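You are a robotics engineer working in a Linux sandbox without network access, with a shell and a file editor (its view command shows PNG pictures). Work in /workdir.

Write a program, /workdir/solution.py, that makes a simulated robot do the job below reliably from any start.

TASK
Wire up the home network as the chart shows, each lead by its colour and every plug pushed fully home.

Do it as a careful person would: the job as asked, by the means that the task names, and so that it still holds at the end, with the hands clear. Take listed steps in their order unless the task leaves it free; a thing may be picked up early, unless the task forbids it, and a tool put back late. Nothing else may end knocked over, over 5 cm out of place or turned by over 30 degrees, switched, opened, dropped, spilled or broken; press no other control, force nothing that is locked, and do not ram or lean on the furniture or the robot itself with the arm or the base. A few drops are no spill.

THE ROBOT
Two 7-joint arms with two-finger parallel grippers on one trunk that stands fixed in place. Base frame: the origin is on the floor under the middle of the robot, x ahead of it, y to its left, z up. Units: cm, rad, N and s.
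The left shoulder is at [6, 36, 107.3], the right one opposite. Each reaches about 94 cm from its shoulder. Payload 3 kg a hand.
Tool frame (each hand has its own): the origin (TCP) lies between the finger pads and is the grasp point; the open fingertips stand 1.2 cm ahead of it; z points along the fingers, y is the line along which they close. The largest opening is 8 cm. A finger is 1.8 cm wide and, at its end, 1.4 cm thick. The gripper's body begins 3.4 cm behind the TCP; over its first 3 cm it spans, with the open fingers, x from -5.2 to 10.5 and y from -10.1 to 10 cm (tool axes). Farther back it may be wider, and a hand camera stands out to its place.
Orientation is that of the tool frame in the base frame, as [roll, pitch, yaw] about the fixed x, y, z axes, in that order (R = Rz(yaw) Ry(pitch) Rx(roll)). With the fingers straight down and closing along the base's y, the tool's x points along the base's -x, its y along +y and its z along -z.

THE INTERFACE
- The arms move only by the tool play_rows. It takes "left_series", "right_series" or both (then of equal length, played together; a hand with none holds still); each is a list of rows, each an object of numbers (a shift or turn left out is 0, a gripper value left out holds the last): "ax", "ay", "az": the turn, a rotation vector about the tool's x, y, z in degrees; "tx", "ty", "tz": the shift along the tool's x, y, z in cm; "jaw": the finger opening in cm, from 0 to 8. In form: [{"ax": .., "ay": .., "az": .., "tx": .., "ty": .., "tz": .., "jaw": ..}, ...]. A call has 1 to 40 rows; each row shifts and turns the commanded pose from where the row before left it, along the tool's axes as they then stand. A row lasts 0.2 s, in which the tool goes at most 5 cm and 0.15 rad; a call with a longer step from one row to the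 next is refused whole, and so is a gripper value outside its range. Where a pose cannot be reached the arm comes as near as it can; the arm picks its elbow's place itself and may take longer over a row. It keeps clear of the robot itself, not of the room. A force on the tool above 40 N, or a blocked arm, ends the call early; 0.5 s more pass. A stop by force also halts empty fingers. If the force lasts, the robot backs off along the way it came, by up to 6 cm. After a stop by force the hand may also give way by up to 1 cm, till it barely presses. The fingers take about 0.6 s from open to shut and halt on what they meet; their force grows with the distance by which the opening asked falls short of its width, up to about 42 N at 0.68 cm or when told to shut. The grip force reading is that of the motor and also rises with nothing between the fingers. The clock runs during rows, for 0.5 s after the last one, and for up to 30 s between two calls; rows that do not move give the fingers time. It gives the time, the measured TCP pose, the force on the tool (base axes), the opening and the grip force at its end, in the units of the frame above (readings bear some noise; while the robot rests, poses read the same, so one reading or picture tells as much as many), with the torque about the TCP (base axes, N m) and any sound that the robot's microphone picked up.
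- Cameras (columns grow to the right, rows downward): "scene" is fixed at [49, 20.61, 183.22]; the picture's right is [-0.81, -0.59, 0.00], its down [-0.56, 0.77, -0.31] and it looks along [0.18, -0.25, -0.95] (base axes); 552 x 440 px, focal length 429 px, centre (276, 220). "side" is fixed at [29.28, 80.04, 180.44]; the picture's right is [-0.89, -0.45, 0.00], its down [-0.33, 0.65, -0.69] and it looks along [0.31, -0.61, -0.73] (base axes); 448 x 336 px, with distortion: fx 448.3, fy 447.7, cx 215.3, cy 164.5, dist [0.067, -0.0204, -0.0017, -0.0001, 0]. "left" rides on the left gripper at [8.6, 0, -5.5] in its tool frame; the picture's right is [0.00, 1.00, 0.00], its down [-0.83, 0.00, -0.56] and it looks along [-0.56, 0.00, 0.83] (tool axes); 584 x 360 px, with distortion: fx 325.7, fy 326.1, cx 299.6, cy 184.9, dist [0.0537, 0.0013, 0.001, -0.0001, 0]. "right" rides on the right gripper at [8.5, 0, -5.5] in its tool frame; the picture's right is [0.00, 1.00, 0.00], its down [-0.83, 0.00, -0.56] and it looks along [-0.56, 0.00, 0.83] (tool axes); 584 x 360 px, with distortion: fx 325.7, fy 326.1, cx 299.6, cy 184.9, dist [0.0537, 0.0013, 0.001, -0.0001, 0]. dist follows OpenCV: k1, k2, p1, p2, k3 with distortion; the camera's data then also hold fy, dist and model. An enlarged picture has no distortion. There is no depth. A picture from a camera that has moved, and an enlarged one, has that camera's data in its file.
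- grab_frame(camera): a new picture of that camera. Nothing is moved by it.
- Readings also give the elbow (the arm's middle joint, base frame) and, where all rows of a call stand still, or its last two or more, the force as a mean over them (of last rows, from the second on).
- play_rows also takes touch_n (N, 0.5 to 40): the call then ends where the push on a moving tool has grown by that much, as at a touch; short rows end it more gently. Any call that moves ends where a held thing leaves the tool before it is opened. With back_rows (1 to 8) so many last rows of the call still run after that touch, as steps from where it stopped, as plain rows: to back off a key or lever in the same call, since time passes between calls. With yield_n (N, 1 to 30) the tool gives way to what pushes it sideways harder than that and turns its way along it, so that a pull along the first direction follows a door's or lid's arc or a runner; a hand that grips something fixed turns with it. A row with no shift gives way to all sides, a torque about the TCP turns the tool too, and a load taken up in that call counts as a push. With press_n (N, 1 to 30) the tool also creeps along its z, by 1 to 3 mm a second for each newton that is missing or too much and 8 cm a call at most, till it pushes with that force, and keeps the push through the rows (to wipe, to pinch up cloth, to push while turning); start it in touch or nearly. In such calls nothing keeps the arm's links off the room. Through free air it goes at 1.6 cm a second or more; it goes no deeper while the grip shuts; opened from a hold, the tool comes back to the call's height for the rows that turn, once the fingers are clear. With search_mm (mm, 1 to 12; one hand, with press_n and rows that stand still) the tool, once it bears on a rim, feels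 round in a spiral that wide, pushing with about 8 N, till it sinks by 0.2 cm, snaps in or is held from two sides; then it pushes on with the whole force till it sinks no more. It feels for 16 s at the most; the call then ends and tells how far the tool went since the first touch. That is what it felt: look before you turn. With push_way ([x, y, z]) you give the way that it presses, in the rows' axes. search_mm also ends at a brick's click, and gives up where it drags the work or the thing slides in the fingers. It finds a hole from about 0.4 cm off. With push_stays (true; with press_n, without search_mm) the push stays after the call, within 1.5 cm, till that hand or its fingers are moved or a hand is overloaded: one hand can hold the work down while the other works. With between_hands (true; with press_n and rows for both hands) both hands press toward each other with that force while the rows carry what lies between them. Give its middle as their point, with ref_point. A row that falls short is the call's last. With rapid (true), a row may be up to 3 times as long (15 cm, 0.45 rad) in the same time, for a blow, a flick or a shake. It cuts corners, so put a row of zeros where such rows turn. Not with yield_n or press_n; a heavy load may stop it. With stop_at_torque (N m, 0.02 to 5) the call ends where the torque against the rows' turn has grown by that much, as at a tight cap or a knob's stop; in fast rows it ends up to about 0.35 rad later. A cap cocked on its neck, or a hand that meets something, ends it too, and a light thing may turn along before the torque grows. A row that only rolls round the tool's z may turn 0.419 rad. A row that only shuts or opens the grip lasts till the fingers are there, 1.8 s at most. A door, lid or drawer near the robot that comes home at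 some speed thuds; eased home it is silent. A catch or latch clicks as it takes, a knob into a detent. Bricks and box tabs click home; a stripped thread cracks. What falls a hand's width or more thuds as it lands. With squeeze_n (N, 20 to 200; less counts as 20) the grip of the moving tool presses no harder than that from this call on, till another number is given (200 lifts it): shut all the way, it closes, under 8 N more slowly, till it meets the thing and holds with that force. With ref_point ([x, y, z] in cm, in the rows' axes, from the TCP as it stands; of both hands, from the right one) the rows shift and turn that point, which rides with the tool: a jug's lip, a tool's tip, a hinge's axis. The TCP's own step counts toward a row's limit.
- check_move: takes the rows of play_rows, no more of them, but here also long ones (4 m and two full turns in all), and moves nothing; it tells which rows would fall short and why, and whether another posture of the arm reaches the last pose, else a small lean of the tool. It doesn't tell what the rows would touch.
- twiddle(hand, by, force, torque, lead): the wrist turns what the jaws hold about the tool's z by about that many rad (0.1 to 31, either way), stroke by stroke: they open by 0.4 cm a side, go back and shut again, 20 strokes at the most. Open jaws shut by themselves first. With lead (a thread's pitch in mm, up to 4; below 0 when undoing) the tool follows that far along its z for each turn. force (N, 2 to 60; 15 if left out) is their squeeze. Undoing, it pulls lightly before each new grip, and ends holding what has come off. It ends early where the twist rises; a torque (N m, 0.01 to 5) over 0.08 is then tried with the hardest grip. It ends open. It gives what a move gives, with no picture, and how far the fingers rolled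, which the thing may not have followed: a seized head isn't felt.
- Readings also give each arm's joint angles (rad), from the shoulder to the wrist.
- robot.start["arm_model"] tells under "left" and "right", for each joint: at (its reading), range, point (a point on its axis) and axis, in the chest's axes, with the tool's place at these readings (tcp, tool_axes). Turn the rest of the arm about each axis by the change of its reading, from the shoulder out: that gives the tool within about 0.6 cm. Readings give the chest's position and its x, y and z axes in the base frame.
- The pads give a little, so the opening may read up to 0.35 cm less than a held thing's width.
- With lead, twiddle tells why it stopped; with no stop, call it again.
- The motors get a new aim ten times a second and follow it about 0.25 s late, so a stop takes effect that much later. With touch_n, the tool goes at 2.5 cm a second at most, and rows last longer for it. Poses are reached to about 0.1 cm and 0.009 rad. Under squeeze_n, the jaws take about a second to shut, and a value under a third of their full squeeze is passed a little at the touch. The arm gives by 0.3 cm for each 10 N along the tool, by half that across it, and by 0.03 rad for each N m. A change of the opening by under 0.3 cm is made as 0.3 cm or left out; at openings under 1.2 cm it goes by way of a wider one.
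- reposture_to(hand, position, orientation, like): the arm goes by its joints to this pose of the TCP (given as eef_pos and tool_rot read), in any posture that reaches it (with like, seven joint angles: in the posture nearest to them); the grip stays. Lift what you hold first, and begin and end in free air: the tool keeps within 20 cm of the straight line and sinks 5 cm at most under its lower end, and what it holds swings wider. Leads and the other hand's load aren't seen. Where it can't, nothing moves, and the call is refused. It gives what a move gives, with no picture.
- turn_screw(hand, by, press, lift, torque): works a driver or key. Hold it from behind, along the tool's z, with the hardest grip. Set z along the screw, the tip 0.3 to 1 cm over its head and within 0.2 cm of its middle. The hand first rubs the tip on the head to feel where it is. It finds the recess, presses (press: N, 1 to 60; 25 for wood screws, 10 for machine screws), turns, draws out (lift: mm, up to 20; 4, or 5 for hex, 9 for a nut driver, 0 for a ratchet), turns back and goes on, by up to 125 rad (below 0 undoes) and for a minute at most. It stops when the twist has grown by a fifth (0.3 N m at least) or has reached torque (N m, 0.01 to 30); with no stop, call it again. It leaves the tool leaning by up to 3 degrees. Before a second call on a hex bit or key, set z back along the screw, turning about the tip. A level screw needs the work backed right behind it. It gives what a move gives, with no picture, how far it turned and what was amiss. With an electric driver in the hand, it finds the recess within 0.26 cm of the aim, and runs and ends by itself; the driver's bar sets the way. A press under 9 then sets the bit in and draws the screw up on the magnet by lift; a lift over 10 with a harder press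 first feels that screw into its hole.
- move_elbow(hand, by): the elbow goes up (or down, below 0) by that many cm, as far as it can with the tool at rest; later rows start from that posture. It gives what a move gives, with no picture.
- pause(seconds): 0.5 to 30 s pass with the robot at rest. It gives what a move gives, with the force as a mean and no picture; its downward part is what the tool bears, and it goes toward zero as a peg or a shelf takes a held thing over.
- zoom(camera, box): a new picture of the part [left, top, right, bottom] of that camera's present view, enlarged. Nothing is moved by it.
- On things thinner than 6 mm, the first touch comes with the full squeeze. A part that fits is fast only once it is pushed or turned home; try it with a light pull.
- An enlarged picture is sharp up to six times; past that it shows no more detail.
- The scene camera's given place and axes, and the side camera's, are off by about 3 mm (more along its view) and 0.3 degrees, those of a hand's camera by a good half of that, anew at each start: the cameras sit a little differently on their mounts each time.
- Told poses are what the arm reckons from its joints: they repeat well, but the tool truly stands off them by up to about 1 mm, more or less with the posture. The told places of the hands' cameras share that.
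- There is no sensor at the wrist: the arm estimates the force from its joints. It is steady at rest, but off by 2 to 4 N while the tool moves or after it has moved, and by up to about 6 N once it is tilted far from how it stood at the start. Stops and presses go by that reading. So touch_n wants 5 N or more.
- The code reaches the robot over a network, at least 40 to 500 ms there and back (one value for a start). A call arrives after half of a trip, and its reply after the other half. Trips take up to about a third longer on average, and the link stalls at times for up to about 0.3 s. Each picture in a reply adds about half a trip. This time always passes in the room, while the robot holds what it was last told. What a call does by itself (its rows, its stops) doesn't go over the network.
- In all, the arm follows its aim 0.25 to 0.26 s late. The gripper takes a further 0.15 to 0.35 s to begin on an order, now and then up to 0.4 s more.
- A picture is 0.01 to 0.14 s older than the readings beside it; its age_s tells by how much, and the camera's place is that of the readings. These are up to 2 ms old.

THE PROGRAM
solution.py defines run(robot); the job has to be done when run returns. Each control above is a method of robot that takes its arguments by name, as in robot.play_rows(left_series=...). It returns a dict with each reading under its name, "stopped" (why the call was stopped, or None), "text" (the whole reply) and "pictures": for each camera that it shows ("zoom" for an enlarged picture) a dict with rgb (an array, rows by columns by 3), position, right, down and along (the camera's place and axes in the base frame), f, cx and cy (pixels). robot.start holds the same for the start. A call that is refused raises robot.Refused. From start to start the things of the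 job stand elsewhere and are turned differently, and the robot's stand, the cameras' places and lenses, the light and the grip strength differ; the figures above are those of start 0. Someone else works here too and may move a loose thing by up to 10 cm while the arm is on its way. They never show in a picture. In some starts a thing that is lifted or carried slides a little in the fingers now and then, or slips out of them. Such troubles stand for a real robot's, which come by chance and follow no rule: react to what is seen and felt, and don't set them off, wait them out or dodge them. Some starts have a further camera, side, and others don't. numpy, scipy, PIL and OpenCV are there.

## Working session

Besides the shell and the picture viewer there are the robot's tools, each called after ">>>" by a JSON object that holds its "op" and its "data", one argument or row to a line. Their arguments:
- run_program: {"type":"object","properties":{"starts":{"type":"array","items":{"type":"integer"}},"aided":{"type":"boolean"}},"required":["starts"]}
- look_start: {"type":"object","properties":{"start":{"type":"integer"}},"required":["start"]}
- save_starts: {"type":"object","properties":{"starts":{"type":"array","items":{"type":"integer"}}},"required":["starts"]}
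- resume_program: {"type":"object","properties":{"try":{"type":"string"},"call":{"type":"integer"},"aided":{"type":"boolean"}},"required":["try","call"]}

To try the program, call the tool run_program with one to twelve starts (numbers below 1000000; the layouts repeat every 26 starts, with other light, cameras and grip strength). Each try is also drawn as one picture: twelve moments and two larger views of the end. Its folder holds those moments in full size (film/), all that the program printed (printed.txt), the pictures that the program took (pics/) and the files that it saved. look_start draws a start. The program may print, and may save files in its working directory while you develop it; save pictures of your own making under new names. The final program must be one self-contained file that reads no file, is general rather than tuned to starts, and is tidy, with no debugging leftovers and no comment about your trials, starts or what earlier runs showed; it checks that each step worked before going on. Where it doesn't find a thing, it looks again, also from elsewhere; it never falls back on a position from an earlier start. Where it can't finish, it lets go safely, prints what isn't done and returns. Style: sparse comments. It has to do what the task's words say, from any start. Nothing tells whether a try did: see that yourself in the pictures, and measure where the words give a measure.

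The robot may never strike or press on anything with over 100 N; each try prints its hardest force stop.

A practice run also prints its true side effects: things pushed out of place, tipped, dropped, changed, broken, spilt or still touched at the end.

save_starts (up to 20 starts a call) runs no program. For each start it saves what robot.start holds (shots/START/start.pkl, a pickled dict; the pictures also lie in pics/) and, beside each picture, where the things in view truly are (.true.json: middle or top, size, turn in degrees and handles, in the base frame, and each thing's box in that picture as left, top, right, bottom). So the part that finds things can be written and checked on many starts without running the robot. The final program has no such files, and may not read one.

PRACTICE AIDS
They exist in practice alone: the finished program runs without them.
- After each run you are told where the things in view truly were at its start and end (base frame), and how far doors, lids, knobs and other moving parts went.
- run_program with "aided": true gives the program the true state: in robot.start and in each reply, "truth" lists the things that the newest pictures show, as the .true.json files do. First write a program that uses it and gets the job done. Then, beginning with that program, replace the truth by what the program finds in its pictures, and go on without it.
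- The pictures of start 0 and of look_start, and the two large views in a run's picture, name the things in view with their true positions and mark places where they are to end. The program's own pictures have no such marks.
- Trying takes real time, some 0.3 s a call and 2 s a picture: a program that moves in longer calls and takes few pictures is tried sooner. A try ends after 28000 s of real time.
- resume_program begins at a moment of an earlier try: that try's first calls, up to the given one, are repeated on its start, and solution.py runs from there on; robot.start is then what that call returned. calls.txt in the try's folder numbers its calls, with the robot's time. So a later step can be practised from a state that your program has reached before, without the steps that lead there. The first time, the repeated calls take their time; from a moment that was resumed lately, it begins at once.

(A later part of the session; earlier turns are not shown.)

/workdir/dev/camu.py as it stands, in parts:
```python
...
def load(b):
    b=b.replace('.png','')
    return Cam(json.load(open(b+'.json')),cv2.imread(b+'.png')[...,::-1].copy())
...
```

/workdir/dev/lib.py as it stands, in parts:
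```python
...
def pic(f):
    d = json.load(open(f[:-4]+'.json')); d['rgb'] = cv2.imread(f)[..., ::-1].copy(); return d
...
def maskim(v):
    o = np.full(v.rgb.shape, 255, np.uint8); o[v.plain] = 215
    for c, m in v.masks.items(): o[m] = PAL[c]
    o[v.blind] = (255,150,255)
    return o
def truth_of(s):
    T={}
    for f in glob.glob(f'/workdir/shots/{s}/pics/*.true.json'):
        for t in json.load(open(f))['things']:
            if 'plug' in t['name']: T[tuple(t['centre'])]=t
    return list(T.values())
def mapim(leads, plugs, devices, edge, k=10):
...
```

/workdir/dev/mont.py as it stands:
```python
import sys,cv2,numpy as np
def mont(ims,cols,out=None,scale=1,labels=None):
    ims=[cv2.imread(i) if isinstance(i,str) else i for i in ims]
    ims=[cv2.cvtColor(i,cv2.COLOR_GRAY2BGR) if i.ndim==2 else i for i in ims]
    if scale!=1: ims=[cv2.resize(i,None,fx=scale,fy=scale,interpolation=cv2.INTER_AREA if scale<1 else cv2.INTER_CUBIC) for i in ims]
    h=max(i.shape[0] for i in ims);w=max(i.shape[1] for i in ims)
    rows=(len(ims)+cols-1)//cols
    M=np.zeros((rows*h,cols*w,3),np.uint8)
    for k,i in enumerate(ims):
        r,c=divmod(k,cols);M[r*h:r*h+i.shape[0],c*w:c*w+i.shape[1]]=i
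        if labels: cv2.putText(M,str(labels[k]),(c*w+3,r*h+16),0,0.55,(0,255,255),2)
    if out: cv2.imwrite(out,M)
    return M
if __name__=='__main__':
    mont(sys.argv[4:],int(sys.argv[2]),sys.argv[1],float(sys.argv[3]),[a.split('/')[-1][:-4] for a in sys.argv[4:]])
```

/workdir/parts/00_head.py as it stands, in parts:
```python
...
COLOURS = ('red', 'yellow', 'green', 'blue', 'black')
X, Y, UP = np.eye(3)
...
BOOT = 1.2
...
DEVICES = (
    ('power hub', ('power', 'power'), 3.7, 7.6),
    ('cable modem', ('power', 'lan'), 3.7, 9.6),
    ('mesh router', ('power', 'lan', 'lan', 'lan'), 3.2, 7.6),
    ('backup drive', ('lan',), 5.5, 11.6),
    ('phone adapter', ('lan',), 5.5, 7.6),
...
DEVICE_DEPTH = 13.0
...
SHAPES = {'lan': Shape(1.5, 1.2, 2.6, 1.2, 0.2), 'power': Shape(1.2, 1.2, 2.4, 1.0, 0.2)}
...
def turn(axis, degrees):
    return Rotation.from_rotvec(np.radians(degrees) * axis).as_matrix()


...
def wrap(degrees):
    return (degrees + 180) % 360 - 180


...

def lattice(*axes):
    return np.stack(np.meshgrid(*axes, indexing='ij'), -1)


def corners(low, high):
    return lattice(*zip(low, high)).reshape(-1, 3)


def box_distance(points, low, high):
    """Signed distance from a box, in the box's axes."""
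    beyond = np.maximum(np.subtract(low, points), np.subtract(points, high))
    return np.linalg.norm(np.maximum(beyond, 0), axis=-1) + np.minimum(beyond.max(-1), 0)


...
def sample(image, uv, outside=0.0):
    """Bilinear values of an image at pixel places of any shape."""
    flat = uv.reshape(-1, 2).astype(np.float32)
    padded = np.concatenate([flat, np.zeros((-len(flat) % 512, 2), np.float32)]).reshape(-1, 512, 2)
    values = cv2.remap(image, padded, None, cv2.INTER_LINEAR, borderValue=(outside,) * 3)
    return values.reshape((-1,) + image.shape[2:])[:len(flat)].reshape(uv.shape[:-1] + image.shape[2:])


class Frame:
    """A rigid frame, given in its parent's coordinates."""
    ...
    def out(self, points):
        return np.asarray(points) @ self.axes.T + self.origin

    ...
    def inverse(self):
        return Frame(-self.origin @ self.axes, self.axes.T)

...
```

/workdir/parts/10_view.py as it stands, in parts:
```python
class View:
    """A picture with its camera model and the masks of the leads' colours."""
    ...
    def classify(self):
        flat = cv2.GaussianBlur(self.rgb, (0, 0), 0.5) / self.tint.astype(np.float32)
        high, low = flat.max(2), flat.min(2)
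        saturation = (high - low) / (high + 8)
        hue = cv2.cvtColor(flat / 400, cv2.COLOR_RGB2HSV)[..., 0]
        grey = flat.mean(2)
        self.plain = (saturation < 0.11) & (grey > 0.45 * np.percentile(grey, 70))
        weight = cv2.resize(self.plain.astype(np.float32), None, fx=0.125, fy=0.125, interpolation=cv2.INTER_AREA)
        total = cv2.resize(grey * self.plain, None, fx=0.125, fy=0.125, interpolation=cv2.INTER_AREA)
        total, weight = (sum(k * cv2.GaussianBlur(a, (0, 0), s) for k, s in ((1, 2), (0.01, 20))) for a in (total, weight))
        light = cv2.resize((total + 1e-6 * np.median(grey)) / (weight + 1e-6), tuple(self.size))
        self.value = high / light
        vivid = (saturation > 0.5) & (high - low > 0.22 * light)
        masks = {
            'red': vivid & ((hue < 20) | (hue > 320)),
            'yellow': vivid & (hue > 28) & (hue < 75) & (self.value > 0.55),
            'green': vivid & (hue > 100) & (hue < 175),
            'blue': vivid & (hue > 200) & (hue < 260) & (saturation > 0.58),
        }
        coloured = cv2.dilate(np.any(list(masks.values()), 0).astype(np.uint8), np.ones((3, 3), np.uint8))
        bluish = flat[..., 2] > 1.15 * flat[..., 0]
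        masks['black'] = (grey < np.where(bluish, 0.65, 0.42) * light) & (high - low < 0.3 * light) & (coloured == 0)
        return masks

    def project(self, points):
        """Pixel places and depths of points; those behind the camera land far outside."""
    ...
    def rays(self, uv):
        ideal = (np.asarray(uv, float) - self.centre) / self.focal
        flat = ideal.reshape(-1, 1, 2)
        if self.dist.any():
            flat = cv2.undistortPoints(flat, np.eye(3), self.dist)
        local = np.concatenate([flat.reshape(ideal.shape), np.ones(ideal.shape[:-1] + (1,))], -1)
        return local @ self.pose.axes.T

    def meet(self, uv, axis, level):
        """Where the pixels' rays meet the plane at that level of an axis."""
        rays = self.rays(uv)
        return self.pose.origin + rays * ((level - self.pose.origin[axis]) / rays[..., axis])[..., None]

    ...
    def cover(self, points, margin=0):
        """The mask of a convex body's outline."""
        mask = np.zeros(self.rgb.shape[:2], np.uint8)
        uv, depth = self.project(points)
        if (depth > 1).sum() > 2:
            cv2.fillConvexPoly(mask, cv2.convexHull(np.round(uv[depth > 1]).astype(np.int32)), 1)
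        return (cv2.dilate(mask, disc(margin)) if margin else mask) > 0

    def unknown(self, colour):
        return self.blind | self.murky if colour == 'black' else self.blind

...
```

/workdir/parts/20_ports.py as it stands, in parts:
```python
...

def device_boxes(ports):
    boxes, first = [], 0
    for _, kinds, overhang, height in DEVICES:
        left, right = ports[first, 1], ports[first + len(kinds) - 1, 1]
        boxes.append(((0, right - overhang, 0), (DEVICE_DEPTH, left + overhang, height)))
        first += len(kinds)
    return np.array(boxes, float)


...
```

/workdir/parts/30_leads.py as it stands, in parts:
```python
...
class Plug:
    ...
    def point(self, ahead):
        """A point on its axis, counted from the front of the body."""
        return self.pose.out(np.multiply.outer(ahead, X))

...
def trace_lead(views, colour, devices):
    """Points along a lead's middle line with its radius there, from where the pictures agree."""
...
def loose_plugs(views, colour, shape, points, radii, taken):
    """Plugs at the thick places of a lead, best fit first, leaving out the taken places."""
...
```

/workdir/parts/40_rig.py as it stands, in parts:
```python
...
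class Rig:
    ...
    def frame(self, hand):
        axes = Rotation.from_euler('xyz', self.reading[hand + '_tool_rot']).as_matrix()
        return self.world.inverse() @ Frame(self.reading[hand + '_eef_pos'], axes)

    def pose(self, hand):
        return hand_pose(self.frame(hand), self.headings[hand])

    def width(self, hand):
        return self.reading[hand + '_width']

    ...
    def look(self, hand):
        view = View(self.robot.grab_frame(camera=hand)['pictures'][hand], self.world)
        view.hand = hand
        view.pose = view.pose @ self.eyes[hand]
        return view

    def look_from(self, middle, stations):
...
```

>>> {"op": "run_program", "data": {
  "starts": [2,4,5,7,10,15,17,18,21,24],
  "aided": true
}}

```text
start 2: the program ran to its end; ended at 21 s after 21 calls; force stops 0; side effects: none; picture: runs/008_start2/film.png
truly, at the start (base frame, cm): red lead middle [72.6, 23.6, 74.3]; red plug middle [73.2, 42.8, 74.6], turned 2.0 degrees; red plug middle [74.7, 4.6, 74.6], turned -178.0 degrees; black lead middle [58.4, 22.5, 74.4]; black plug middle [58.6, 41.9, 74.6], turned 10.0 degrees; black plug middle [65.3, 4.3, 74.6], turned -170.0 degrees; yellow lead middle [62.6, 12.1, 74.3]; yellow plug middle [67.2, 31.0, 74.6], turned -9.0 degrees; yellow plug middle [61.4, -7.2, 74.6], turned 171.0 degrees; blue lead middle [72.9, -32.6, 74.3]; blue plug middle [71.0, -13.3, 74.6], turned 12.0 degrees; blue plug middle [78.7, -51.1, 74.6], turned -169.0 degrees; green lead middle [65.3, -27.2, 74.3]; green plug middle [65.4, -7.5, 74.6], turned 11.0 degrees; green plug middle [73.0, -45.3, 74.6], turned -169.0 degrees
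truly, at the end (base frame, cm): red lead middle [72.6, 23.6, 74.3]; red plug middle [73.2, 42.8, 74.6], turned 2.0 degrees; red plug middle [74.7, 4.6, 74.6], turned -178.0 degrees; black lead middle [58.4, 22.5, 74.4]; black plug middle [58.6, 41.9, 74.6], turned 10.0 degrees; black plug middle [65.3, 4.3, 74.6], turned -170.0 degrees; yellow lead middle [62.6, 12.1, 74.3]; yellow plug middle [67.2, 31.0, 74.6], turned -9.0 degrees; yellow plug middle [61.4, -7.2, 74.6], turned 171.0 degrees; blue lead middle [72.9, -32.6, 74.3]; blue plug middle [71.0, -13.3, 74.6], turned 12.0 degrees; blue plug middle [78.7, -51.1, 74.6], turned -169.0 degrees; green lead middle [65.3, -27.2, 74.3]; green plug middle [65.4, -7.5, 74.6], turned 11.0 degrees; green plug middle [73.0, -45.3, 74.6], turned -169.0 degrees
[72.    0.   74.25] [77.86 32.28 74.06] -0.11 [  0.    -5.61 -15.61 -22.01 -31.03 -36.2  -41.39 -46.58 -57.78 -71.74] [array([ 0.  ,  0.01, -0.08]), array([-0.  ,  0.03,  0.25])] 2.9

start 4: the program ran to its end; ended at 23 s after 21 calls; force stops 0; side effects: none; picture: runs/008_start4/film.png
truly, at the start (base frame, cm): red lead middle [68.7, 25.7, 74.3]; red plug middle [71.7, 44.6, 74.6], turned -5.0 degrees; red plug middle [68.2, 6.6, 74.6], turned 175.0 degrees; black lead middle [55.6, 30.4, 74.3]; black plug middle [62.9, 48.5, 74.6], turned -11.0 degrees; black plug middle [55.5, 10.8, 74.6], turned 174.0 degrees; yellow lead middle [57.6, 24.7, 74.3]; yellow plug middle [58.9, 44.1, 74.7], turned 3.0 degrees; yellow plug middle [59.2, 5.3, 74.6], turned 178.0 degrees; blue lead middle [71.7, -18.2, 74.3]; blue plug middle [71.6, 1.2, 74.6], turned 6.0 degrees; blue plug middle [75.7, -37.2, 74.6], turned -174.0 degrees; green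 lead middle [62.9, -20.4, 74.3]; green plug middle [65.5, -0.9, 74.6], turned 4.0 degrees; green plug middle [68.2, -39.4, 74.6], turned -176.0 degrees
truly, at the end (base frame, cm): red lead middle [68.7, 25.7, 74.3]; red plug middle [71.7, 44.6, 74.6], turned -5.0 degrees; red plug middle [68.2, 6.6, 74.6], turned 175.0 degrees; black lead middle [55.6, 30.4, 74.3]; black plug middle [62.9, 48.5, 74.6], turned -11.0 degrees; black plug middle [55.5, 10.8, 74.6], turned 174.0 degrees; yellow lead middle [57.6, 24.7, 74.3]; yellow plug middle [58.9, 44.1, 74.7], turned 3.0 degrees; yellow plug middle [59.2, 5.3, 74.6], turned 178.0 degrees; blue lead middle [71.7, -18.2, 74.3]; blue plug middle [71.6, 1.2, 74.6], turned 6.0 degrees; blue plug middle [75.7, -37.2, 74.6], turned -174.0 degrees; green lead middle [62.9, -20.4, 74.3]; green plug middle [65.5, -0.9, 74.6], turned 4.0 degrees; green plug middle [68.2, -39.4, 74.6], turned -176.0 degrees
[65.    0.   74.25] [77.94 42.31 73.92] 0.01 [  0.    -5.59 -15.58 -21.98 -30.97 -36.17 -41.36 -46.56 -57.75 -71.75] [array([-0.06,  0.22, -0.19]), array([ 0.06, -0.22,  0.05])] 6.4

start 5: the program ran to its end; ended at 18 s after 21 calls; force stops 0; side effects: none; picture: runs/008_start5/film.png
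truly, at the start (base frame, cm): red lead middle [72.2, 12.9, 74.3]; red plug middle [72.8, 32.1, 74.6], turned 2.0 degrees; red plug middle [74.1, -6.1, 74.6], turned -178.0 degrees; black lead middle [52.3, 12.2, 74.2]; black plug middle [56.2, 31.2, 74.6], turned -1.0 degrees; black plug middle [55.5, -7.0, 74.6], turned 179.0 degrees; yellow lead middle [66.1, 13.7, 74.3]; yellow plug middle [66.9, 33.1, 74.6], turned 3.0 degrees; yellow plug middle [69.0, -5.4, 74.6], turned -177.0 degrees; blue lead middle [67.6, -32.7, 74.3]; blue plug middle [70.9, -13.6, 74.6], turned -4.0 degrees; blue plug middle [68.3, -52.1, 74.6], turned 176.0 degrees; green lead middle [61.1, -40.3, 74.3]; green plug middle [63.7, -20.7, 74.6], turned 4.0 degrees; green plug middle [66.5, -59.2, 74.6], turned -176.0 degrees
truly, at the end (base frame, cm): red lead middle [72.2, 12.9, 74.3]; red plug middle [72.8, 32.1, 74.6], turned 2.0 degrees; red plug middle [74.1, -6.1, 74.6], turned -178.0 degrees; black lead middle [52.3, 12.2, 74.2]; black plug middle [56.2, 31.2, 74.6], turned -1.0 degrees; black plug middle [55.5, -7.0, 74.6], turned 179.0 degrees; yellow lead middle [66.1, 13.7, 74.3]; yellow plug middle [66.9, 33.1, 74.6], turned 3.0 degrees; yellow plug middle [69.0, -5.4, 74.6], turned -177.0 degrees; blue lead middle [67.6, -32.7, 74.3]; blue plug middle [70.9, -13.6, 74.6], turned -4.0 degrees; blue plug middle [68.3, -52.1, 74.6], turned 176.0 degrees; green lead middle [61.1, -40.3, 74.3]; green plug middle [63.7, -20.7, 74.6], turned 4.0 degrees; green plug middle [66.5, -59.2, 74.6], turned -176.0 degrees
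[69.  0. 74.] [77.95 27.39 74.12] 0.00 [  0.    -5.6  -15.6  -21.99 -30.97 -36.17 -41.39 -46.59 -57.81 -71.82] [array([ 0.01, -0.03,  0.04]), array([-0.01,  0.05,  0.06])] 3.4

start 7: the program ran to its end; ended at 22 s after 21 calls; force stops 0; side effects: none; picture: runs/008_start7/film.png
truly, at the start (base frame, cm): red lead middle [72.9, 18.5, 74.3]; red plug middle [75.6, 37.4, 74.6], turned -4.0 degrees; red plug middle [72.8, -0.7, 74.6], turned 176.0 degrees; black lead middle [56.1, 27.6, 74.3]; black plug middle [63.9, 45.4, 74.6], turned -13.0 degrees; black plug middle [55.2, 8.2, 74.6], turned 167.0 degrees; yellow lead middle [71.1, 30.6, 74.3]; yellow plug middle [77.9, 48.8, 74.6], turned -15.0 degrees; yellow plug middle [67.8, 11.6, 74.6], turned 165.0 degrees; blue lead middle [66.6, -23.1, 74.4]; blue plug middle [68.1, -4.3, 74.6], turned -5.0 degrees; blue plug middle [71.8, -41.2, 74.6], turned -170.0 degrees; green lead middle [67.3, -31.1, 74.3]; green plug middle [72.6, -12.3, 74.6], turned -3.0 degrees; green plug middle [70.1, -50.7, 74.6], turned 178.0 degrees
truly, at the end (base frame, cm): red lead middle [72.9, 18.5, 74.3]; red plug middle [75.6, 37.4, 74.6], turned -4.0 degrees; red plug middle [72.8, -0.7, 74.6], turned 176.0 degrees; black lead middle [56.1, 27.6, 74.3]; black plug middle [63.9, 45.4, 74.6], turned -13.0 degrees; black plug middle [55.2, 8.2, 74.6], turned 167.0 degrees; yellow lead middle [71.1, 30.6, 74.3]; yellow plug middle [77.9, 48.8, 74.6], turned -15.0 degrees; yellow plug middle [67.8, 11.6, 74.6], turned 165.0 degrees; blue lead middle [66.6, -23.1, 74.4]; blue plug middle [68.1, -4.3, 74.6], turned -5.0 degrees; blue plug middle [71.8, -41.2, 74.6], turned -170.0 degrees; green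 lead middle [67.3, -31.1, 74.3]; green plug middle [72.6, -12.3, 74.6], turned -3.0 degrees; green plug middle [70.1, -50.7, 74.6], turned 178.0 degrees
[72.  0. 74.] [78.08 37.07 74.01] -0.05 [  0.    -5.61 -15.62 -22.02 -31.06 -36.27 -41.48 -46.65 -57.86 -71.85] [array([ 0.06,  0.08, -0.02]), array([-0.06, -0.08, -0.08])] 5.9

start 10: the program ran to its end; ended at 21 s after 21 calls; force stops 0; side effects: none; picture: runs/008_start10/film.png
truly, at the start (base frame, cm): red lead middle [71.9, 16.8, 74.3]; red plug middle [73.7, 35.8, 74.6], turned -1.0 degrees; red plug middle [72.7, -2.4, 74.6], turned 179.0 degrees; black lead middle [58.9, 17.2, 74.3]; black plug middle [62.6, 36.3, 74.6], turned 0.0 degrees; black plug middle [62.4, -1.9, 74.6], turned 180.0 degrees; yellow lead middle [67.1, 17.3, 74.3]; yellow plug middle [68.6, 36.6, 74.6], turned 1.0 degrees; yellow plug middle [69.1, -2.0, 74.6], turned -179.0 degrees; blue lead middle [62.3, -28.8, 74.3]; blue plug middle [69.9, -10.9, 74.6], turned -17.0 degrees; blue plug middle [58.5, -47.8, 74.6], turned 163.0 degrees; green lead middle [70.4, -33.7, 74.3]; green plug middle [74.0, -14.3, 74.6], turned 1.0 degrees; green plug middle [74.8, -52.9, 74.6], turned -179.0 degrees
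truly, at the end (base frame, cm): red lead middle [71.9, 16.8, 74.3]; red plug middle [73.7, 35.8, 74.6], turned -1.0 degrees; red plug middle [72.7, -2.4, 74.6], turned 179.0 degrees; black lead middle [58.9, 17.2, 74.3]; black plug middle [62.6, 36.3, 74.6], turned 0.0 degrees; black plug middle [62.4, -1.9, 74.6], turned 180.0 degrees; yellow lead middle [67.1, 17.3, 74.3]; yellow plug middle [68.6, 36.6, 74.6], turned 1.0 degrees; yellow plug middle [69.1, -2.0, 74.6], turned -179.0 degrees; blue lead middle [62.3, -28.8, 74.3]; blue plug middle [69.9, -10.9, 74.6], turned -17.0 degrees; blue plug middle [58.5, -47.8, 74.6], turned 163.0 degrees; green lead middle [70.4, -33.7, 74.3]; green plug middle [74.0, -14.3, 74.6], turned 1.0 degrees; green plug middle [74.8, -52.9, 74.6], turned -179.0 degrees
[70.    0.   74.25] [77.71 32.44 74.05] 0.20 [  0.    -5.6  -15.59 -21.99 -31.01 -36.19 -41.36 -46.54 -57.71 -71.68] [array([-0.01,  0.01,  0.21]), array([ 0.01, -0.02, -0.09])] 6.0

start 15: the program ran to its end; ended at 20 s after 21 calls; force stops 0; side effects: none; picture: runs/008_start15/film.png
truly, at the start (base frame, cm): red lead middle [75.0, 12.8, 74.3]; red plug middle [77.9, 31.7, 74.6], turned -5.0 degrees; red plug middle [74.7, -6.4, 74.6], turned 175.0 degrees; black lead middle [62.3, -3.2, 74.4]; black plug middle [68.4, 15.0, 74.6], turned 0.0 degrees; black plug middle [62.6, -22.4, 74.6], turned 173.0 degrees; yellow lead middle [67.0, 11.0, 74.3]; yellow plug middle [69.4, 30.2, 74.6], turned -2.0 degrees; yellow plug middle [68.4, -8.3, 74.6], turned 179.0 degrees; blue lead middle [69.5, -35.9, 74.3]; blue plug middle [73.3, -16.9, 74.6], turned -5.0 degrees; blue plug middle [69.7, -55.3, 74.6], turned 175.0 degrees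; green lead middle [66.5, -46.4, 74.4]; green plug middle [73.8, -28.1, 74.6], turned -11.0 degrees; green plug middle [67.1, -66.1, 74.6], turned 170.0 degrees
truly, at the end (base frame, cm): red lead middle [75.0, 12.8, 74.3]; red plug middle [77.9, 31.7, 74.6], turned -5.0 degrees; red plug middle [74.7, -6.4, 74.6], turned 175.0 degrees; black lead middle [62.3, -3.2, 74.4]; black plug middle [68.4, 15.0, 74.6], turned 0.0 degrees; black plug middle [62.6, -22.4, 74.6], turned 173.0 degrees; yellow lead middle [67.0, 11.0, 74.3]; yellow plug middle [69.4, 30.2, 74.6], turned -2.0 degrees; yellow plug middle [68.4, -8.3, 74.6], turned 179.0 degrees; blue lead middle [69.5, -35.9, 74.3]; blue plug middle [73.3, -16.9, 74.6], turned -5.0 degrees; blue plug middle [69.7, -55.3, 74.6], turned 175.0 degrees; green lead middle [66.5, -46.4, 74.4]; green plug middle [73.8, -28.1, 74.6], turned -11.0 degrees; green plug middle [67.1, -66.1, 74.6], turned 170.0 degrees
[75.    0.   74.25] [78.01 22.38 74.16] 0.03 [  0.    -5.6  -15.63 -22.07 -31.11 -36.33 -41.54 -46.75 -57.97 -72.03] [array([-0.06,  0.06, -0.03]), array([ 0.06, -0.06,  0.02])] 3.2

start 17: the program ran to its end; ended at 22 s after 21 calls; force stops 0; side effects: none; picture: runs/008_start17/film.png
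truly, at the start (base frame, cm): red lead middle [67.1, 16.4, 74.3]; red plug middle [70.0, 35.3, 74.6], turned -5.0 degrees; red plug middle [66.7, -2.8, 74.6], turned 175.0 degrees; black lead middle [62.4, 24.9, 74.3]; black plug middle [70.9, 42.4, 74.6], turned -15.0 degrees; black plug middle [60.8, 5.6, 74.6], turned 165.0 degrees; yellow lead middle [55.2, 12.6, 74.3]; yellow plug middle [58.2, 31.7, 74.6], turned -4.0 degrees; yellow plug middle [55.7, -6.8, 74.6], turned 176.0 degrees; blue lead middle [64.3, -25.0, 74.3]; blue plug middle [71.2, -6.9, 74.6], turned -15.0 degrees; blue plug middle [61.1, -44.1, 74.6], turned 165.0 degrees; green lead middle [68.2, -34.2, 74.3]; green plug middle [64.2, -15.0, 74.6], turned -2.0 degrees; green plug middle [63.0, -53.6, 74.6], turned 178.0 degrees
truly, at the end (base frame, cm): red lead middle [67.1, 16.4, 74.3]; red plug middle [70.0, 35.3, 74.6], turned -5.0 degrees; red plug middle [66.7, -2.8, 74.6], turned 175.0 degrees; black lead middle [62.4, 24.9, 74.3]; black plug middle [70.9, 42.4, 74.6], turned -15.0 degrees; black plug middle [60.8, 5.6, 74.6], turned 165.0 degrees; yellow lead middle [55.2, 12.6, 74.3]; yellow plug middle [58.2, 31.7, 74.6], turned -4.0 degrees; yellow plug middle [55.7, -6.8, 74.6], turned 176.0 degrees; blue lead middle [64.3, -25.0, 74.3]; blue plug middle [71.2, -6.9, 74.6], turned -15.0 degrees; blue plug middle [61.1, -44.1, 74.6], turned 165.0 degrees; green lead middle [68.2, -34.2, 74.3]; green plug middle [64.2, -15.0, 74.6], turned -2.0 degrees; green plug middle [63.0, -53.6, 74.6], turned 178.0 degrees
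[67.   0.  73.5] [78.04 32.21 74.07] -0.01 [  0.    -5.6  -15.6  -21.99 -30.99 -36.19 -41.4  -46.6  -57.8  -71.8 ] [array([-0.  , -0.08, -0.13]), array([0.01, 0.04, 0.06])] 6.0

start 18: the program ran to its end; ended at 18 s after 21 calls; force stops 0; side effects: none; picture: runs/008_start18/film.png
truly, at the start (base frame, cm): red lead middle [70.8, 17.6, 74.3]; red plug middle [71.8, 36.7, 74.6], turned 1.0 degrees; red plug middle [72.3, -1.6, 74.6], turned -179.0 degrees; black lead middle [59.3, 7.8, 74.3]; black plug middle [62.7, 27.0, 74.6], turned 1.0 degrees; black plug middle [63.0, -11.3, 74.6], turned -179.0 degrees; yellow lead middle [56.0, 6.8, 74.3]; yellow plug middle [56.4, 26.2, 74.6], turned 4.0 degrees; yellow plug middle [59.2, -12.3, 74.6], turned -176.0 degrees; blue lead middle [67.0, -38.1, 74.3]; blue plug middle [69.1, -18.8, 74.6], turned 0.0 degrees; blue plug middle [68.8, -57.4, 74.6], turned 179.0 degrees; green lead middle [59.2, -28.7, 74.3]; green plug middle [66.9, -10.6, 74.6], turned -11.0 degrees; green plug middle [59.4, -48.4, 74.6], turned 169.0 degrees
truly, at the end (base frame, cm): red lead middle [70.8, 17.6, 74.3]; red plug middle [71.8, 36.7, 74.6], turned 1.0 degrees; red plug middle [72.3, -1.6, 74.6], turned -179.0 degrees; black lead middle [59.3, 7.8, 74.3]; black plug middle [62.7, 27.0, 74.6], turned 1.0 degrees; black plug middle [63.0, -11.3, 74.6], turned -179.0 degrees; yellow lead middle [56.0, 6.8, 74.3]; yellow plug middle [56.4, 26.2, 74.6], turned 4.0 degrees; yellow plug middle [59.2, -12.3, 74.6], turned -176.0 degrees; blue lead middle [67.0, -38.1, 74.3]; blue plug middle [69.1, -18.8, 74.6], turned 0.0 degrees; blue plug middle [68.8, -57.4, 74.6], turned 179.0 degrees; green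 lead middle [59.2, -28.7, 74.3]; green plug middle [66.9, -10.6, 74.6], turned -11.0 degrees; green plug middle [59.4, -48.4, 74.6], turned 169.0 degrees
[69.5   0.   74.25] [77.91 27.59 74.05] 0.07 [  0.    -5.6  -15.61 -22.02 -31.02 -36.22 -41.41 -46.62 -57.82 -71.83] [array([0.02, 0.08, 0.03]), array([-0.02, -0.08, -0.03])] 2.8

start 21: the program ran to its end; ended at 19 s after 21 calls; force stops 0; side effects: none; picture: runs/008_start21/film.png
truly, at the start (base frame, cm): red lead middle [70.5, 31.9, 74.3]; red plug middle [71.6, 51.0, 74.6], turned 0.0 degrees; red plug middle [71.9, 12.8, 74.6], turned -180.0 degrees; black lead middle [65.5, 17.6, 74.3]; black plug middle [62.1, 36.8, 74.6], turned -2.0 degrees; black plug middle [60.4, -1.4, 74.6], turned 177.0 degrees; yellow lead middle [61.5, 27.4, 74.3]; yellow plug middle [67.0, 46.0, 74.6], turned -11.0 degrees; yellow plug middle [59.6, 8.1, 74.6], turned 169.0 degrees; blue lead middle [75.3, -23.6, 74.3]; blue plug middle [71.1, -4.3, 74.6], turned 18.0 degrees; blue plug middle [82.9, -41.0, 74.6], turned -162.0 degrees; green lead middle [60.7, -18.2, 74.3]; green plug middle [66.5, 0.6, 74.6], turned -5.0 degrees; green plug middle [62.9, -37.8, 74.6], turned 175.0 degrees
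truly, at the end (base frame, cm): red lead middle [70.5, 31.9, 74.3]; red plug middle [71.6, 51.0, 74.6], turned 0.0 degrees; red plug middle [71.9, 12.8, 74.6], turned -180.0 degrees; black lead middle [65.5, 17.6, 74.3]; black plug middle [62.1, 36.8, 74.6], turned -2.0 degrees; black plug middle [60.4, -1.4, 74.6], turned 177.0 degrees; yellow lead middle [61.5, 27.4, 74.3]; yellow plug middle [67.0, 46.0, 74.6], turned -11.0 degrees; yellow plug middle [59.6, 8.1, 74.6], turned 169.0 degrees; blue lead middle [75.3, -23.6, 74.3]; blue plug middle [71.1, -4.3, 74.6], turned 18.0 degrees; blue plug middle [82.9, -41.0, 74.6], turned -162.0 degrees; green lead middle [60.7, -18.2, 74.3]; green plug middle [66.5, 0.6, 74.6], turned -5.0 degrees; green plug middle [62.9, -37.8, 74.6], turned 175.0 degrees
[72.    0.   74.25] [78.05 42.2  74.04] -0.07 [  0.    -5.6  -15.6  -22.   -30.99 -36.2  -41.4  -46.6  -57.77 -71.74] [array([ 0.01, -0.01,  0.1 ]), array([-0.01,  0.  , -0.09])] 5.5

start 24: the program ran to its end; ended at 23 s after 21 calls; force stops 0; side effects: none; picture: runs/008_start24/film.png
truly, at the start (base frame, cm): red lead middle [70.7, 11.0, 74.3]; red plug middle [70.4, 30.2, 74.6], turned 5.0 degrees; red plug middle [73.6, -7.9, 74.6], turned -175.0 degrees; black lead middle [58.7, 8.6, 74.3]; black plug middle [61.0, 27.9, 74.6], turned 4.0 degrees; black plug middle [63.5, -10.3, 74.6], turned -176.0 degrees; yellow lead middle [66.6, 19.0, 74.3]; yellow plug middle [68.0, 38.4, 74.6], turned 1.0 degrees; yellow plug middle [68.7, -0.2, 74.6], turned -179.0 degrees; blue lead middle [67.3, -33.4, 74.3]; blue plug middle [69.6, -14.1, 74.6], turned -1.0 degrees; blue plug middle [69.0, -52.7, 74.6], turned 179.0 degrees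; green lead middle [62.4, -42.0, 74.7]; green plug middle [60.9, -22.3, 74.6], turned 15.0 degrees; green plug middle [71.0, -59.6, 74.6], turned -165.0 degrees
truly, at the end (base frame, cm): red lead middle [70.7, 11.0, 74.3]; red plug middle [70.4, 30.2, 74.6], turned 5.0 degrees; red plug middle [73.6, -7.9, 74.6], turned -175.0 degrees; black lead middle [58.7, 8.6, 74.3]; black plug middle [61.0, 27.9, 74.6], turned 4.0 degrees; black plug middle [63.5, -10.3, 74.6], turned -176.0 degrees; yellow lead middle [66.6, 19.0, 74.3]; yellow plug middle [68.0, 38.4, 74.6], turned 1.0 degrees; yellow plug middle [68.7, -0.2, 74.6], turned -179.0 degrees; blue lead middle [67.3, -33.4, 74.3]; blue plug middle [69.6, -14.1, 74.6], turned -1.0 degrees; blue plug middle [69.0, -52.7, 74.6], turned 179.0 degrees; green lead middle [62.4, -42.0, 74.7]; green plug middle [60.9, -22.3, 74.6], turned 15.0 degrees; green plug middle [71.0, -59.6, 74.6], turned -165.0 degrees
[70.   0.  73.5] [77.96 27.3  74.02] -0.19 [  0.    -5.6  -15.6  -21.99 -31.   -36.23 -41.44 -46.66 -57.88 -71.9 ] [array([ 0.04, -0.06, -0.11]), array([-0.04,  0.08,  0.11])] 5.6
```

```bash
cd /workdir; for d in runs/008_start*; do n=$(basename $d); mkdir -p data/$n; cp $d/pics/* $d/cal.pkl data/$n/ 2>/dev/null; done; ls runs/008_start7 runs/008_start7/pics | head -60; python3 dev/mont.py v/a.png 2 1 $(ls data/008_start21/*.png | tail -8)
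```

```text
runs/008_start7:
cal.pkl
calls.txt
film
film.png
pics
printed.txt
solution.py

runs/008_start7/pics:
000_left.json
000_left.png
000_right.json
000_right.png
000_scene.json
000_scene.png
000_side.json
000_side.png
002_left.json
002_left.png
003_right.json
003_right.png
005_left.json
005_left.png
006_right.json
006_right.png
009_left.json
009_left.png
010_right.json
010_right.png
013_left.json
013_left.png
014_right.json
014_right.png
016_left.json
016_left.png
017_right.json
017_right.png
020_left.json
020_left.png
021_right.json
021_right.png
023_left.json
023_left.png
024_right.json
024_right.png
```

View /workdir/v/a.png

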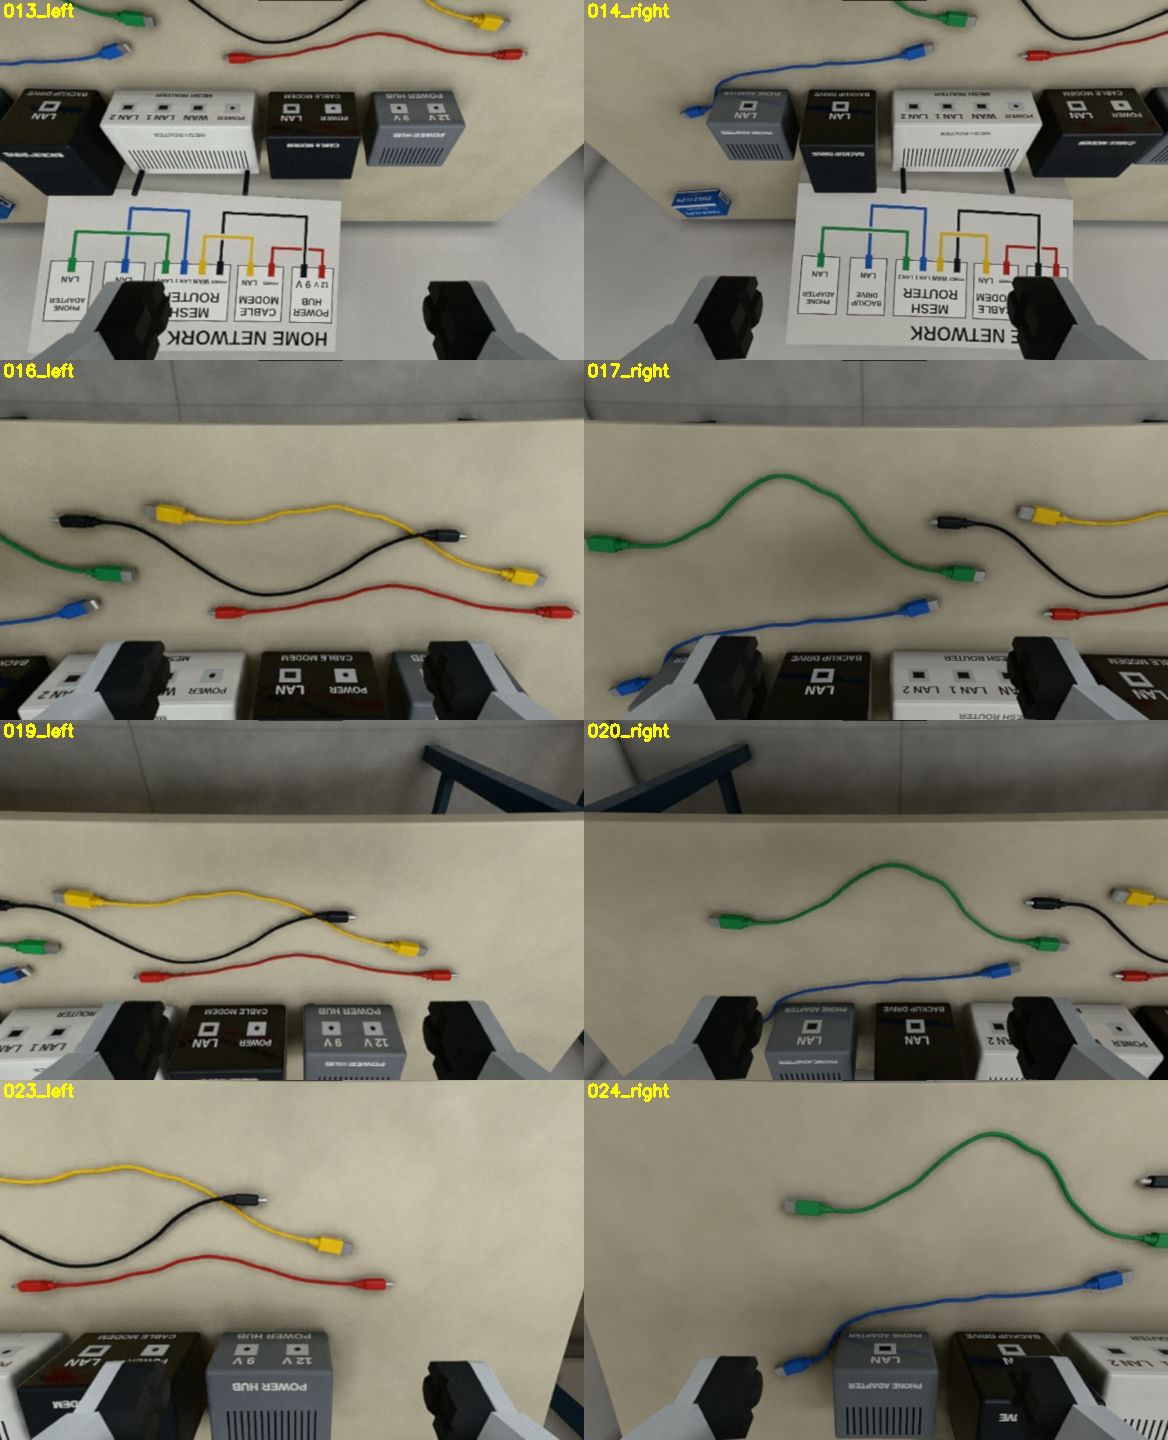

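```bash
cd /workdir; python3 - <<'E'
s=open('parts/20_ports.py').read()
old=s[s.index('def device_boxes'):]
new='''def table_end(views, line, way, limit):
    """How far from a line on the table its colour ends in the given direction."""
    spans = np.arange(0, limit, 0.25)
    grid = line + spans[:, None, None] * way
    changes = []
    for view in views:
        uv = view.project(grid)[0]
        shown = sample(view.blind.astype(np.float32), uv, 1.0) < 0.1
        colours = np.ma.array(np.log(sample(view.rgb, uv) + 10), mask=np.repeat(~shown[..., None], 3, -1))
        change = np.linalg.norm(np.ma.median(colours[4:] - colours[:-4], 1).filled(0), axis=1)
        changes.append(np.ma.array(change, mask=(shown[4:] & shown[:-4]).mean(1) < 0.25))
    ended = np.ma.mean(np.ma.array(changes), 0).filled(0) > 0.2
    return spans[3 + np.argmax(ended)] if ended.any() else limit


class Bench:
    """What stands fixed: the ports, the devices' cases and the table's outline."""

    def __init__(self, ports, views):
        self.ports = ports
        self.middle = (ports[0] + ports[-1]) / 2 * Y
        self.devices, first = [], 0
        for _, kinds, overhang, height in DEVICES:
            left, right = ports[first, 1], ports[first + len(kinds) - 1, 1]
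            self.devices.append(((0, right - overhang, 0), (DEVICE_DEPTH, left + overhang, height)))
            first += len(kinds)
        front = 10 + table_end(views, np.linspace(ports[0], ports[-1], 150) * Y - 10 * X, -X, 30)
        left, right = (port[1] + side * (8 + table_end(views, np.linspace(-front * X, -X, 60) + (port[1] + 8 * side) * Y, side * Y, 22))
                       for port, side in ((ports[0], 1), (ports[-1], -1)))
        self.table = ((-front, right), (DEVICE_DEPTH, left))

    def inland(self, points):
        """How far points lie inside the table's outline."""
        return -box_distance(np.asarray(points)[..., :2], *self.table)

    def mark_murk(self, view):
        """Marks where the background is too dark to tell a black lead."""
        uv = lattice(*(np.arange(0, n, 4) + 1.5 for n in view.size[::-1]))[..., ::-1]
        off_table = (self.inland(view.meet(uv, 2, 0.0)) < 0.3) | (view.rays(uv)[..., 2] > -0.1)
        view.murky = cv2.resize(off_table.astype(np.uint8), tuple(view.size)) > 0
        for low, high in self.devices:
            view.murky |= view.cover(corners(np.subtract(low, (0.3, 1.0, 0)), np.add(high, (0, 1.0, 0.3))), 1)
'''
s=s.replace(old,new)
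open('parts/20_ports.py','w').write(s)

s=open('parts/10_view.py').read()
s=s.replace("(saturation > 0.58),","(saturation > 0.58) & (self.value > 0.5),")
s=s.replace('''    def unknown(self, colour):''','''    def mark_fingers(self, tool, opening):
        self.blind[:4] = True
        for box in finger_boxes(opening):
            self.blind |= self.cover(tool.out(corners(*box)), 6)

    def unknown(self, colour):''')
open('parts/10_view.py','w').write(s)

s=open('parts/00_head.py').read()
s=s.replace('''def lattice(*axes):''','''def finger_boxes(opening):
    """The fingers in the tool frame, from the pads up."""
    gap = opening / 2
    sections = ((-0.9, 1.2, 0.9, 1.4), (-1.6, -0.9, 1.0, 2.1), (-3.4, -1.6, 1.05, 2.6))
    return [((-half, min(side * gap, side * (gap + thick)), back), (half, max(side * gap, side * (gap + thick)), front))
            for back, front, half, thick in sections for side in (-1, 1)]


def lattice(*axes):''')
open('parts/00_head.py','w').write(s)

s=open('parts/40_rig.py').read()
s=s.replace("""        view.pose = view.pose @ self.eyes[hand]
""","""        view.pose = view.pose @ self.eyes[hand]
        view.mark_fingers(self.frame(hand), self.width(hand))
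""")
open('parts/40_rig.py','w').write(s)
E
cat >> dev/lib.py <<'E'
KIND=dict(red='power',black='power',yellow='lan',green='lan',blue='lan')
CAM_AXES=np.array([[0,1,0],[-.829,0,-.559],[-.559,0,.829]]).T
def load_view(f, W, eyes, opening=8):
    v=View(pic(f),W); v.hand='left' if 'left' in os.path.basename(f) else 'right'
    tool=v.pose@Frame((8.55,0,-5.5),Rotation.from_matrix(CAM_AXES).as_matrix()).inverse()
    v.tool=tool; v.pose=v.pose@eyes[v.hand]; v.mark_fingers(tool,opening); return v
def load_cal(d):
    c=pickle.load(open(d+'/cal.pkl','rb')); return Frame(*c['row']),c['places'],{h:Frame(*e) for h,e in c['eyes'].items()}
E
cd dev; cat > t2.py <<'E'
from lib import *
import time
ims=[]
for s in (2,4,5,7,10,15,17,18,21,24):
    d=f'../data/008_start{s}'; W,ports,eyes=load_cal(d)
    U=[load_view(f,W,eyes) for f in sorted(glob.glob(d+'/*.png'))[-6:]]
    B=Bench(ports,U)
    t=time.time()
    for v in U: B.mark_murk(v)
    L={};PL=[]
    for c in COLOURS:
        L[c]=trace_lead(U,c,B.devices); PL+=loose_plugs(U,c,SHAPES[KIND[c]],*L[c],[])
    o=[]
    for p in PL:
        m=W.out(p.point((p.shape.nose-p.shape.body-BOOT)/2)); T=min([t for t in truth_of(s) if t['name'].startswith(p.colour)],key=lambda t:np.linalg.norm(m-t['centre']))
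        e=(m-T['centre'])@turn(UP,T['yaw']+90)
        o.append('%s %.1f,%.1f,%.1f,%d,%d m%.2f'%(p.colour[:3],*e,wrap(p.heading-T['yaw']-90),p.pitch,p.misfit))
    print(s,np.array(B.table).ravel()+W.origin[[0,1,0,1]],'t%.1f'%(time.time()-t),len(PL),' | '.join(o))
    ims.append(mapim(L,PL,B.devices,B.table[0][0],6))
    if s==21: mont([np.where(v.murky[...,None],maskim(v)//4*3,maskim(v)) for v in U],2,'../v/b.png')
mont(ims,2,'../v/a.png')
E
python3 t2.py
```

```text
2 [ 51.11 -69.46  90.86  62.28] t1.2 10 red -0.2,0.1,0.3,-4,-3 m0.08 | red -0.0,-0.2,0.2,0,1 m0.09 | yel -0.2,-0.0,-0.0,0,2 m0.07 | yel -0.1,-0.2,0.2,-10,20 m0.09 | gre -0.2,-0.2,-0.0,0,4 m0.08 | gre -0.2,0.3,0.3,12,21 m0.11 | blu -0.2,-0.2,0.1,1,0 m0.06 | blu -0.1,0.1,0.0,5,10 m0.09 | bla 0.1,0.1,-0.1,0,1 m0.06 | bla -0.1,-0.1,0.1,0,1 m0.08
4 [ 51.19 -59.43  90.94  72.31] t1.3 10 red -0.1,-0.1,-0.2,0,1 m0.12 | red -0.2,-0.3,0.1,1,1 m0.12 | yel -0.3,-0.1,0.1,0,4 m0.08 | yel -0.3,0.0,-0.1,1,2 m0.11 | gre -0.2,0.1,-0.1,1,0 m0.13 | gre -0.3,0.2,0.0,0,0 m0.14 | blu -0.1,-0.0,-0.1,5,0 m0.08 | blu -0.3,0.3,0.2,10,17 m0.12 | bla -0.1,-0.0,0.1,0,1 m0.10 | bla 0.0,-0.1,-0.3,0,1 m0.11
5 [ 51.2  -74.43  90.95  57.39] t1.2 10 red -0.0,-0.1,-0.0,0,1 m0.09 | red -0.1,-0.1,0.4,-5,9 m0.09 | yel -0.0,-0.1,-0.0,0,3 m0.05 | yel -0.3,-0.1,0.2,-8,12 m0.08 | gre -0.1,0.1,-0.0,1,-1 m0.11 | gre -0.3,0.1,0.4,4,11 m0.13 | blu -0.2,0.1,0.1,3,-1 m0.09 | blu -0.2,0.2,0.3,5,12 m0.11 | bla 0.1,-0.1,-0.1,0,4 m0.06 | bla -0.2,0.1,0.2,-2,7 m0.09
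7 [ 51.33 -64.78  91.08  67.07] t1.1 10 red -0.2,-0.2,-0.1,-1,0 m0.08 | red 0.1,-0.0,0.2,-5,10 m0.10 | yel -0.3,-0.2,0.0,-6,-8 m0.04 | yel 0.0,0.1,0.1,-2,5 m0.06 | gre -0.5,-0.2,-0.1,0,0 m0.11 | gre 0.2,0.1,-0.2,0,0 m0.11 | blu 0.2,0.1,-0.0,0,1 m0.09 | blu -0.5,-0.1,-0.0,-2,6 m0.09 | bla 0.2,0.1,0.1,0,4 m0.07 | bla -0.2,-0.3,-0.1,-1,-1 m0.10
10 [ 50.96 -69.24  90.71  62.44] t1.4 10 red -0.3,-0.1,-0.0,-11,12 m0.10 | red 0.2,0.2,0.0,0,2 m0.12 | yel 0.1,0.2,0.1,0,3 m0.07 | yel -0.4,-0.2,0.1,-8,11 m0.07 | gre -0.4,-0.0,0.1,10,-15 m0.07 | gre -0.1,0.2,0.0,19,22 m0.12 | blu -0.3,-0.0,0.0,0,0 m0.07 | blu -0.1,0.1,0.0,0,2 m0.10 | bla -0.3,-0.1,0.1,-2,6 m0.10 | bla 0.2,0.2,-0.0,0,4 m0.11
15 [ 51.26 -79.65  91.01  52.38] t1.2 10 red -0.0,-0.2,0.0,-3,-1 m0.09 | red -0.2,0.0,0.4,1,0 m0.09 | yel -0.1,-0.2,0.1,0,1 m0.05 | yel -0.3,0.1,0.4,-3,7 m0.07 | gre -0.3,-0.2,0.1,0,0 m0.11 | gre -0.0,0.2,0.2,1,0 m0.11 | blu -0.0,0.1,0.2,0,1 m0.07 | blu -0.3,-0.1,0.3,0,6 m0.11 | bla -0.1,0.1,0.2,-2,4 m0.07 | bla -0.0,-0.2,-0.0,-2,0 m0.09
17 [ 51.29 -69.6   91.04  62.21] t1.2 10 red -0.1,-0.0,0.2,2,-1 m0.09 | red -0.0,-0.1,-0.1,0,4 m0.10 | yel -0.2,-0.2,-0.1,0,1 m0.04 | yel -0.2,0.0,0.2,-1,6 m0.05 | gre -0.0,0.1,-0.1,1,0 m0.08 | gre -0.4,0.0,0.2,2,0 m0.08 | blu -0.1,0.2,0.0,0,0 m0.06 | blu -0.3,-0.1,0.1,0,2 m0.08 | bla 0.1,0.1,0.0,0,3 m0.08 | bla 0.1,-0.2,-0.2,-1,0 m0.09
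18 [ 51.16 -74.24  90.91  57.59] t1.2 10 red 0.2,-0.1,-0.0,-1,0 m0.09 | red -0.5,-0.2,0.2,0,2 m0.11 | yel 0.1,0.0,0.1,0,0 m0.04 | yel -0.5,-0.0,0.2,-1,6 m0.05 | gre -0.4,-0.0,0.1,0,3 m0.11 | gre -0.1,0.1,0.2,-2,0 m0.13 | blu -0.3,0.2,-0.1,2,0 m0.09 | blu -0.1,0.1,0.2,1,5 m0.10 | bla 0.3,0.0,-0.1,-2,-1 m0.08 | bla -0.5,-0.1,0.1,-1,1 m0.09
21 [ 51.3  -59.55  91.05  72.2 ] t1.3 10 red -0.1,-0.2,-0.1,-2,-1 m0.09 | red -0.1,-0.0,0.2,0,3 m0.10 | yel -0.3,-0.2,0.0,-1,-1 m0.05 | yel -0.2,-0.0,0.3,-6,16 m0.08 | gre -0.1,0.0,-0.1,0,0 m0.09 | gre -0.4,0.0,0.2,0,4 m0.12 | blu -0.2,-0.1,0.2,9,-12 m0.05 | blu -0.2,0.0,0.1,7,15 m0.09 | bla -0.1,-0.1,-0.0,0,0 m0.06 | bla -0.0,0.0,0.1,0,3 m0.07
24 [ 51.21 -74.6   90.96  57.3 ] t1.2 10 red -0.1,-0.0,-0.0,-1,0 m0.07 | red -0.0,-0.1,0.0,-5,9 m0.09 | yel -0.2,-0.1,-0.1,0,2 m0.04 | yel -0.2,-0.2,0.2,-3,6 m0.10 | gre -0.0,-0.1,-0.2,1,0 m0.10 | gre -0.3,0.1,0.2,2,11 m0.13 | blu -0.0,-0.2,-0.2,2,-2 m0.07 | blu -0.3,0.2,0.1,1,6 m0.09 | bla 0.0,-0.0,-0.0,-1,0 m0.06 | bla -0.1,-0.2,0.1,0,1 m0.08
```

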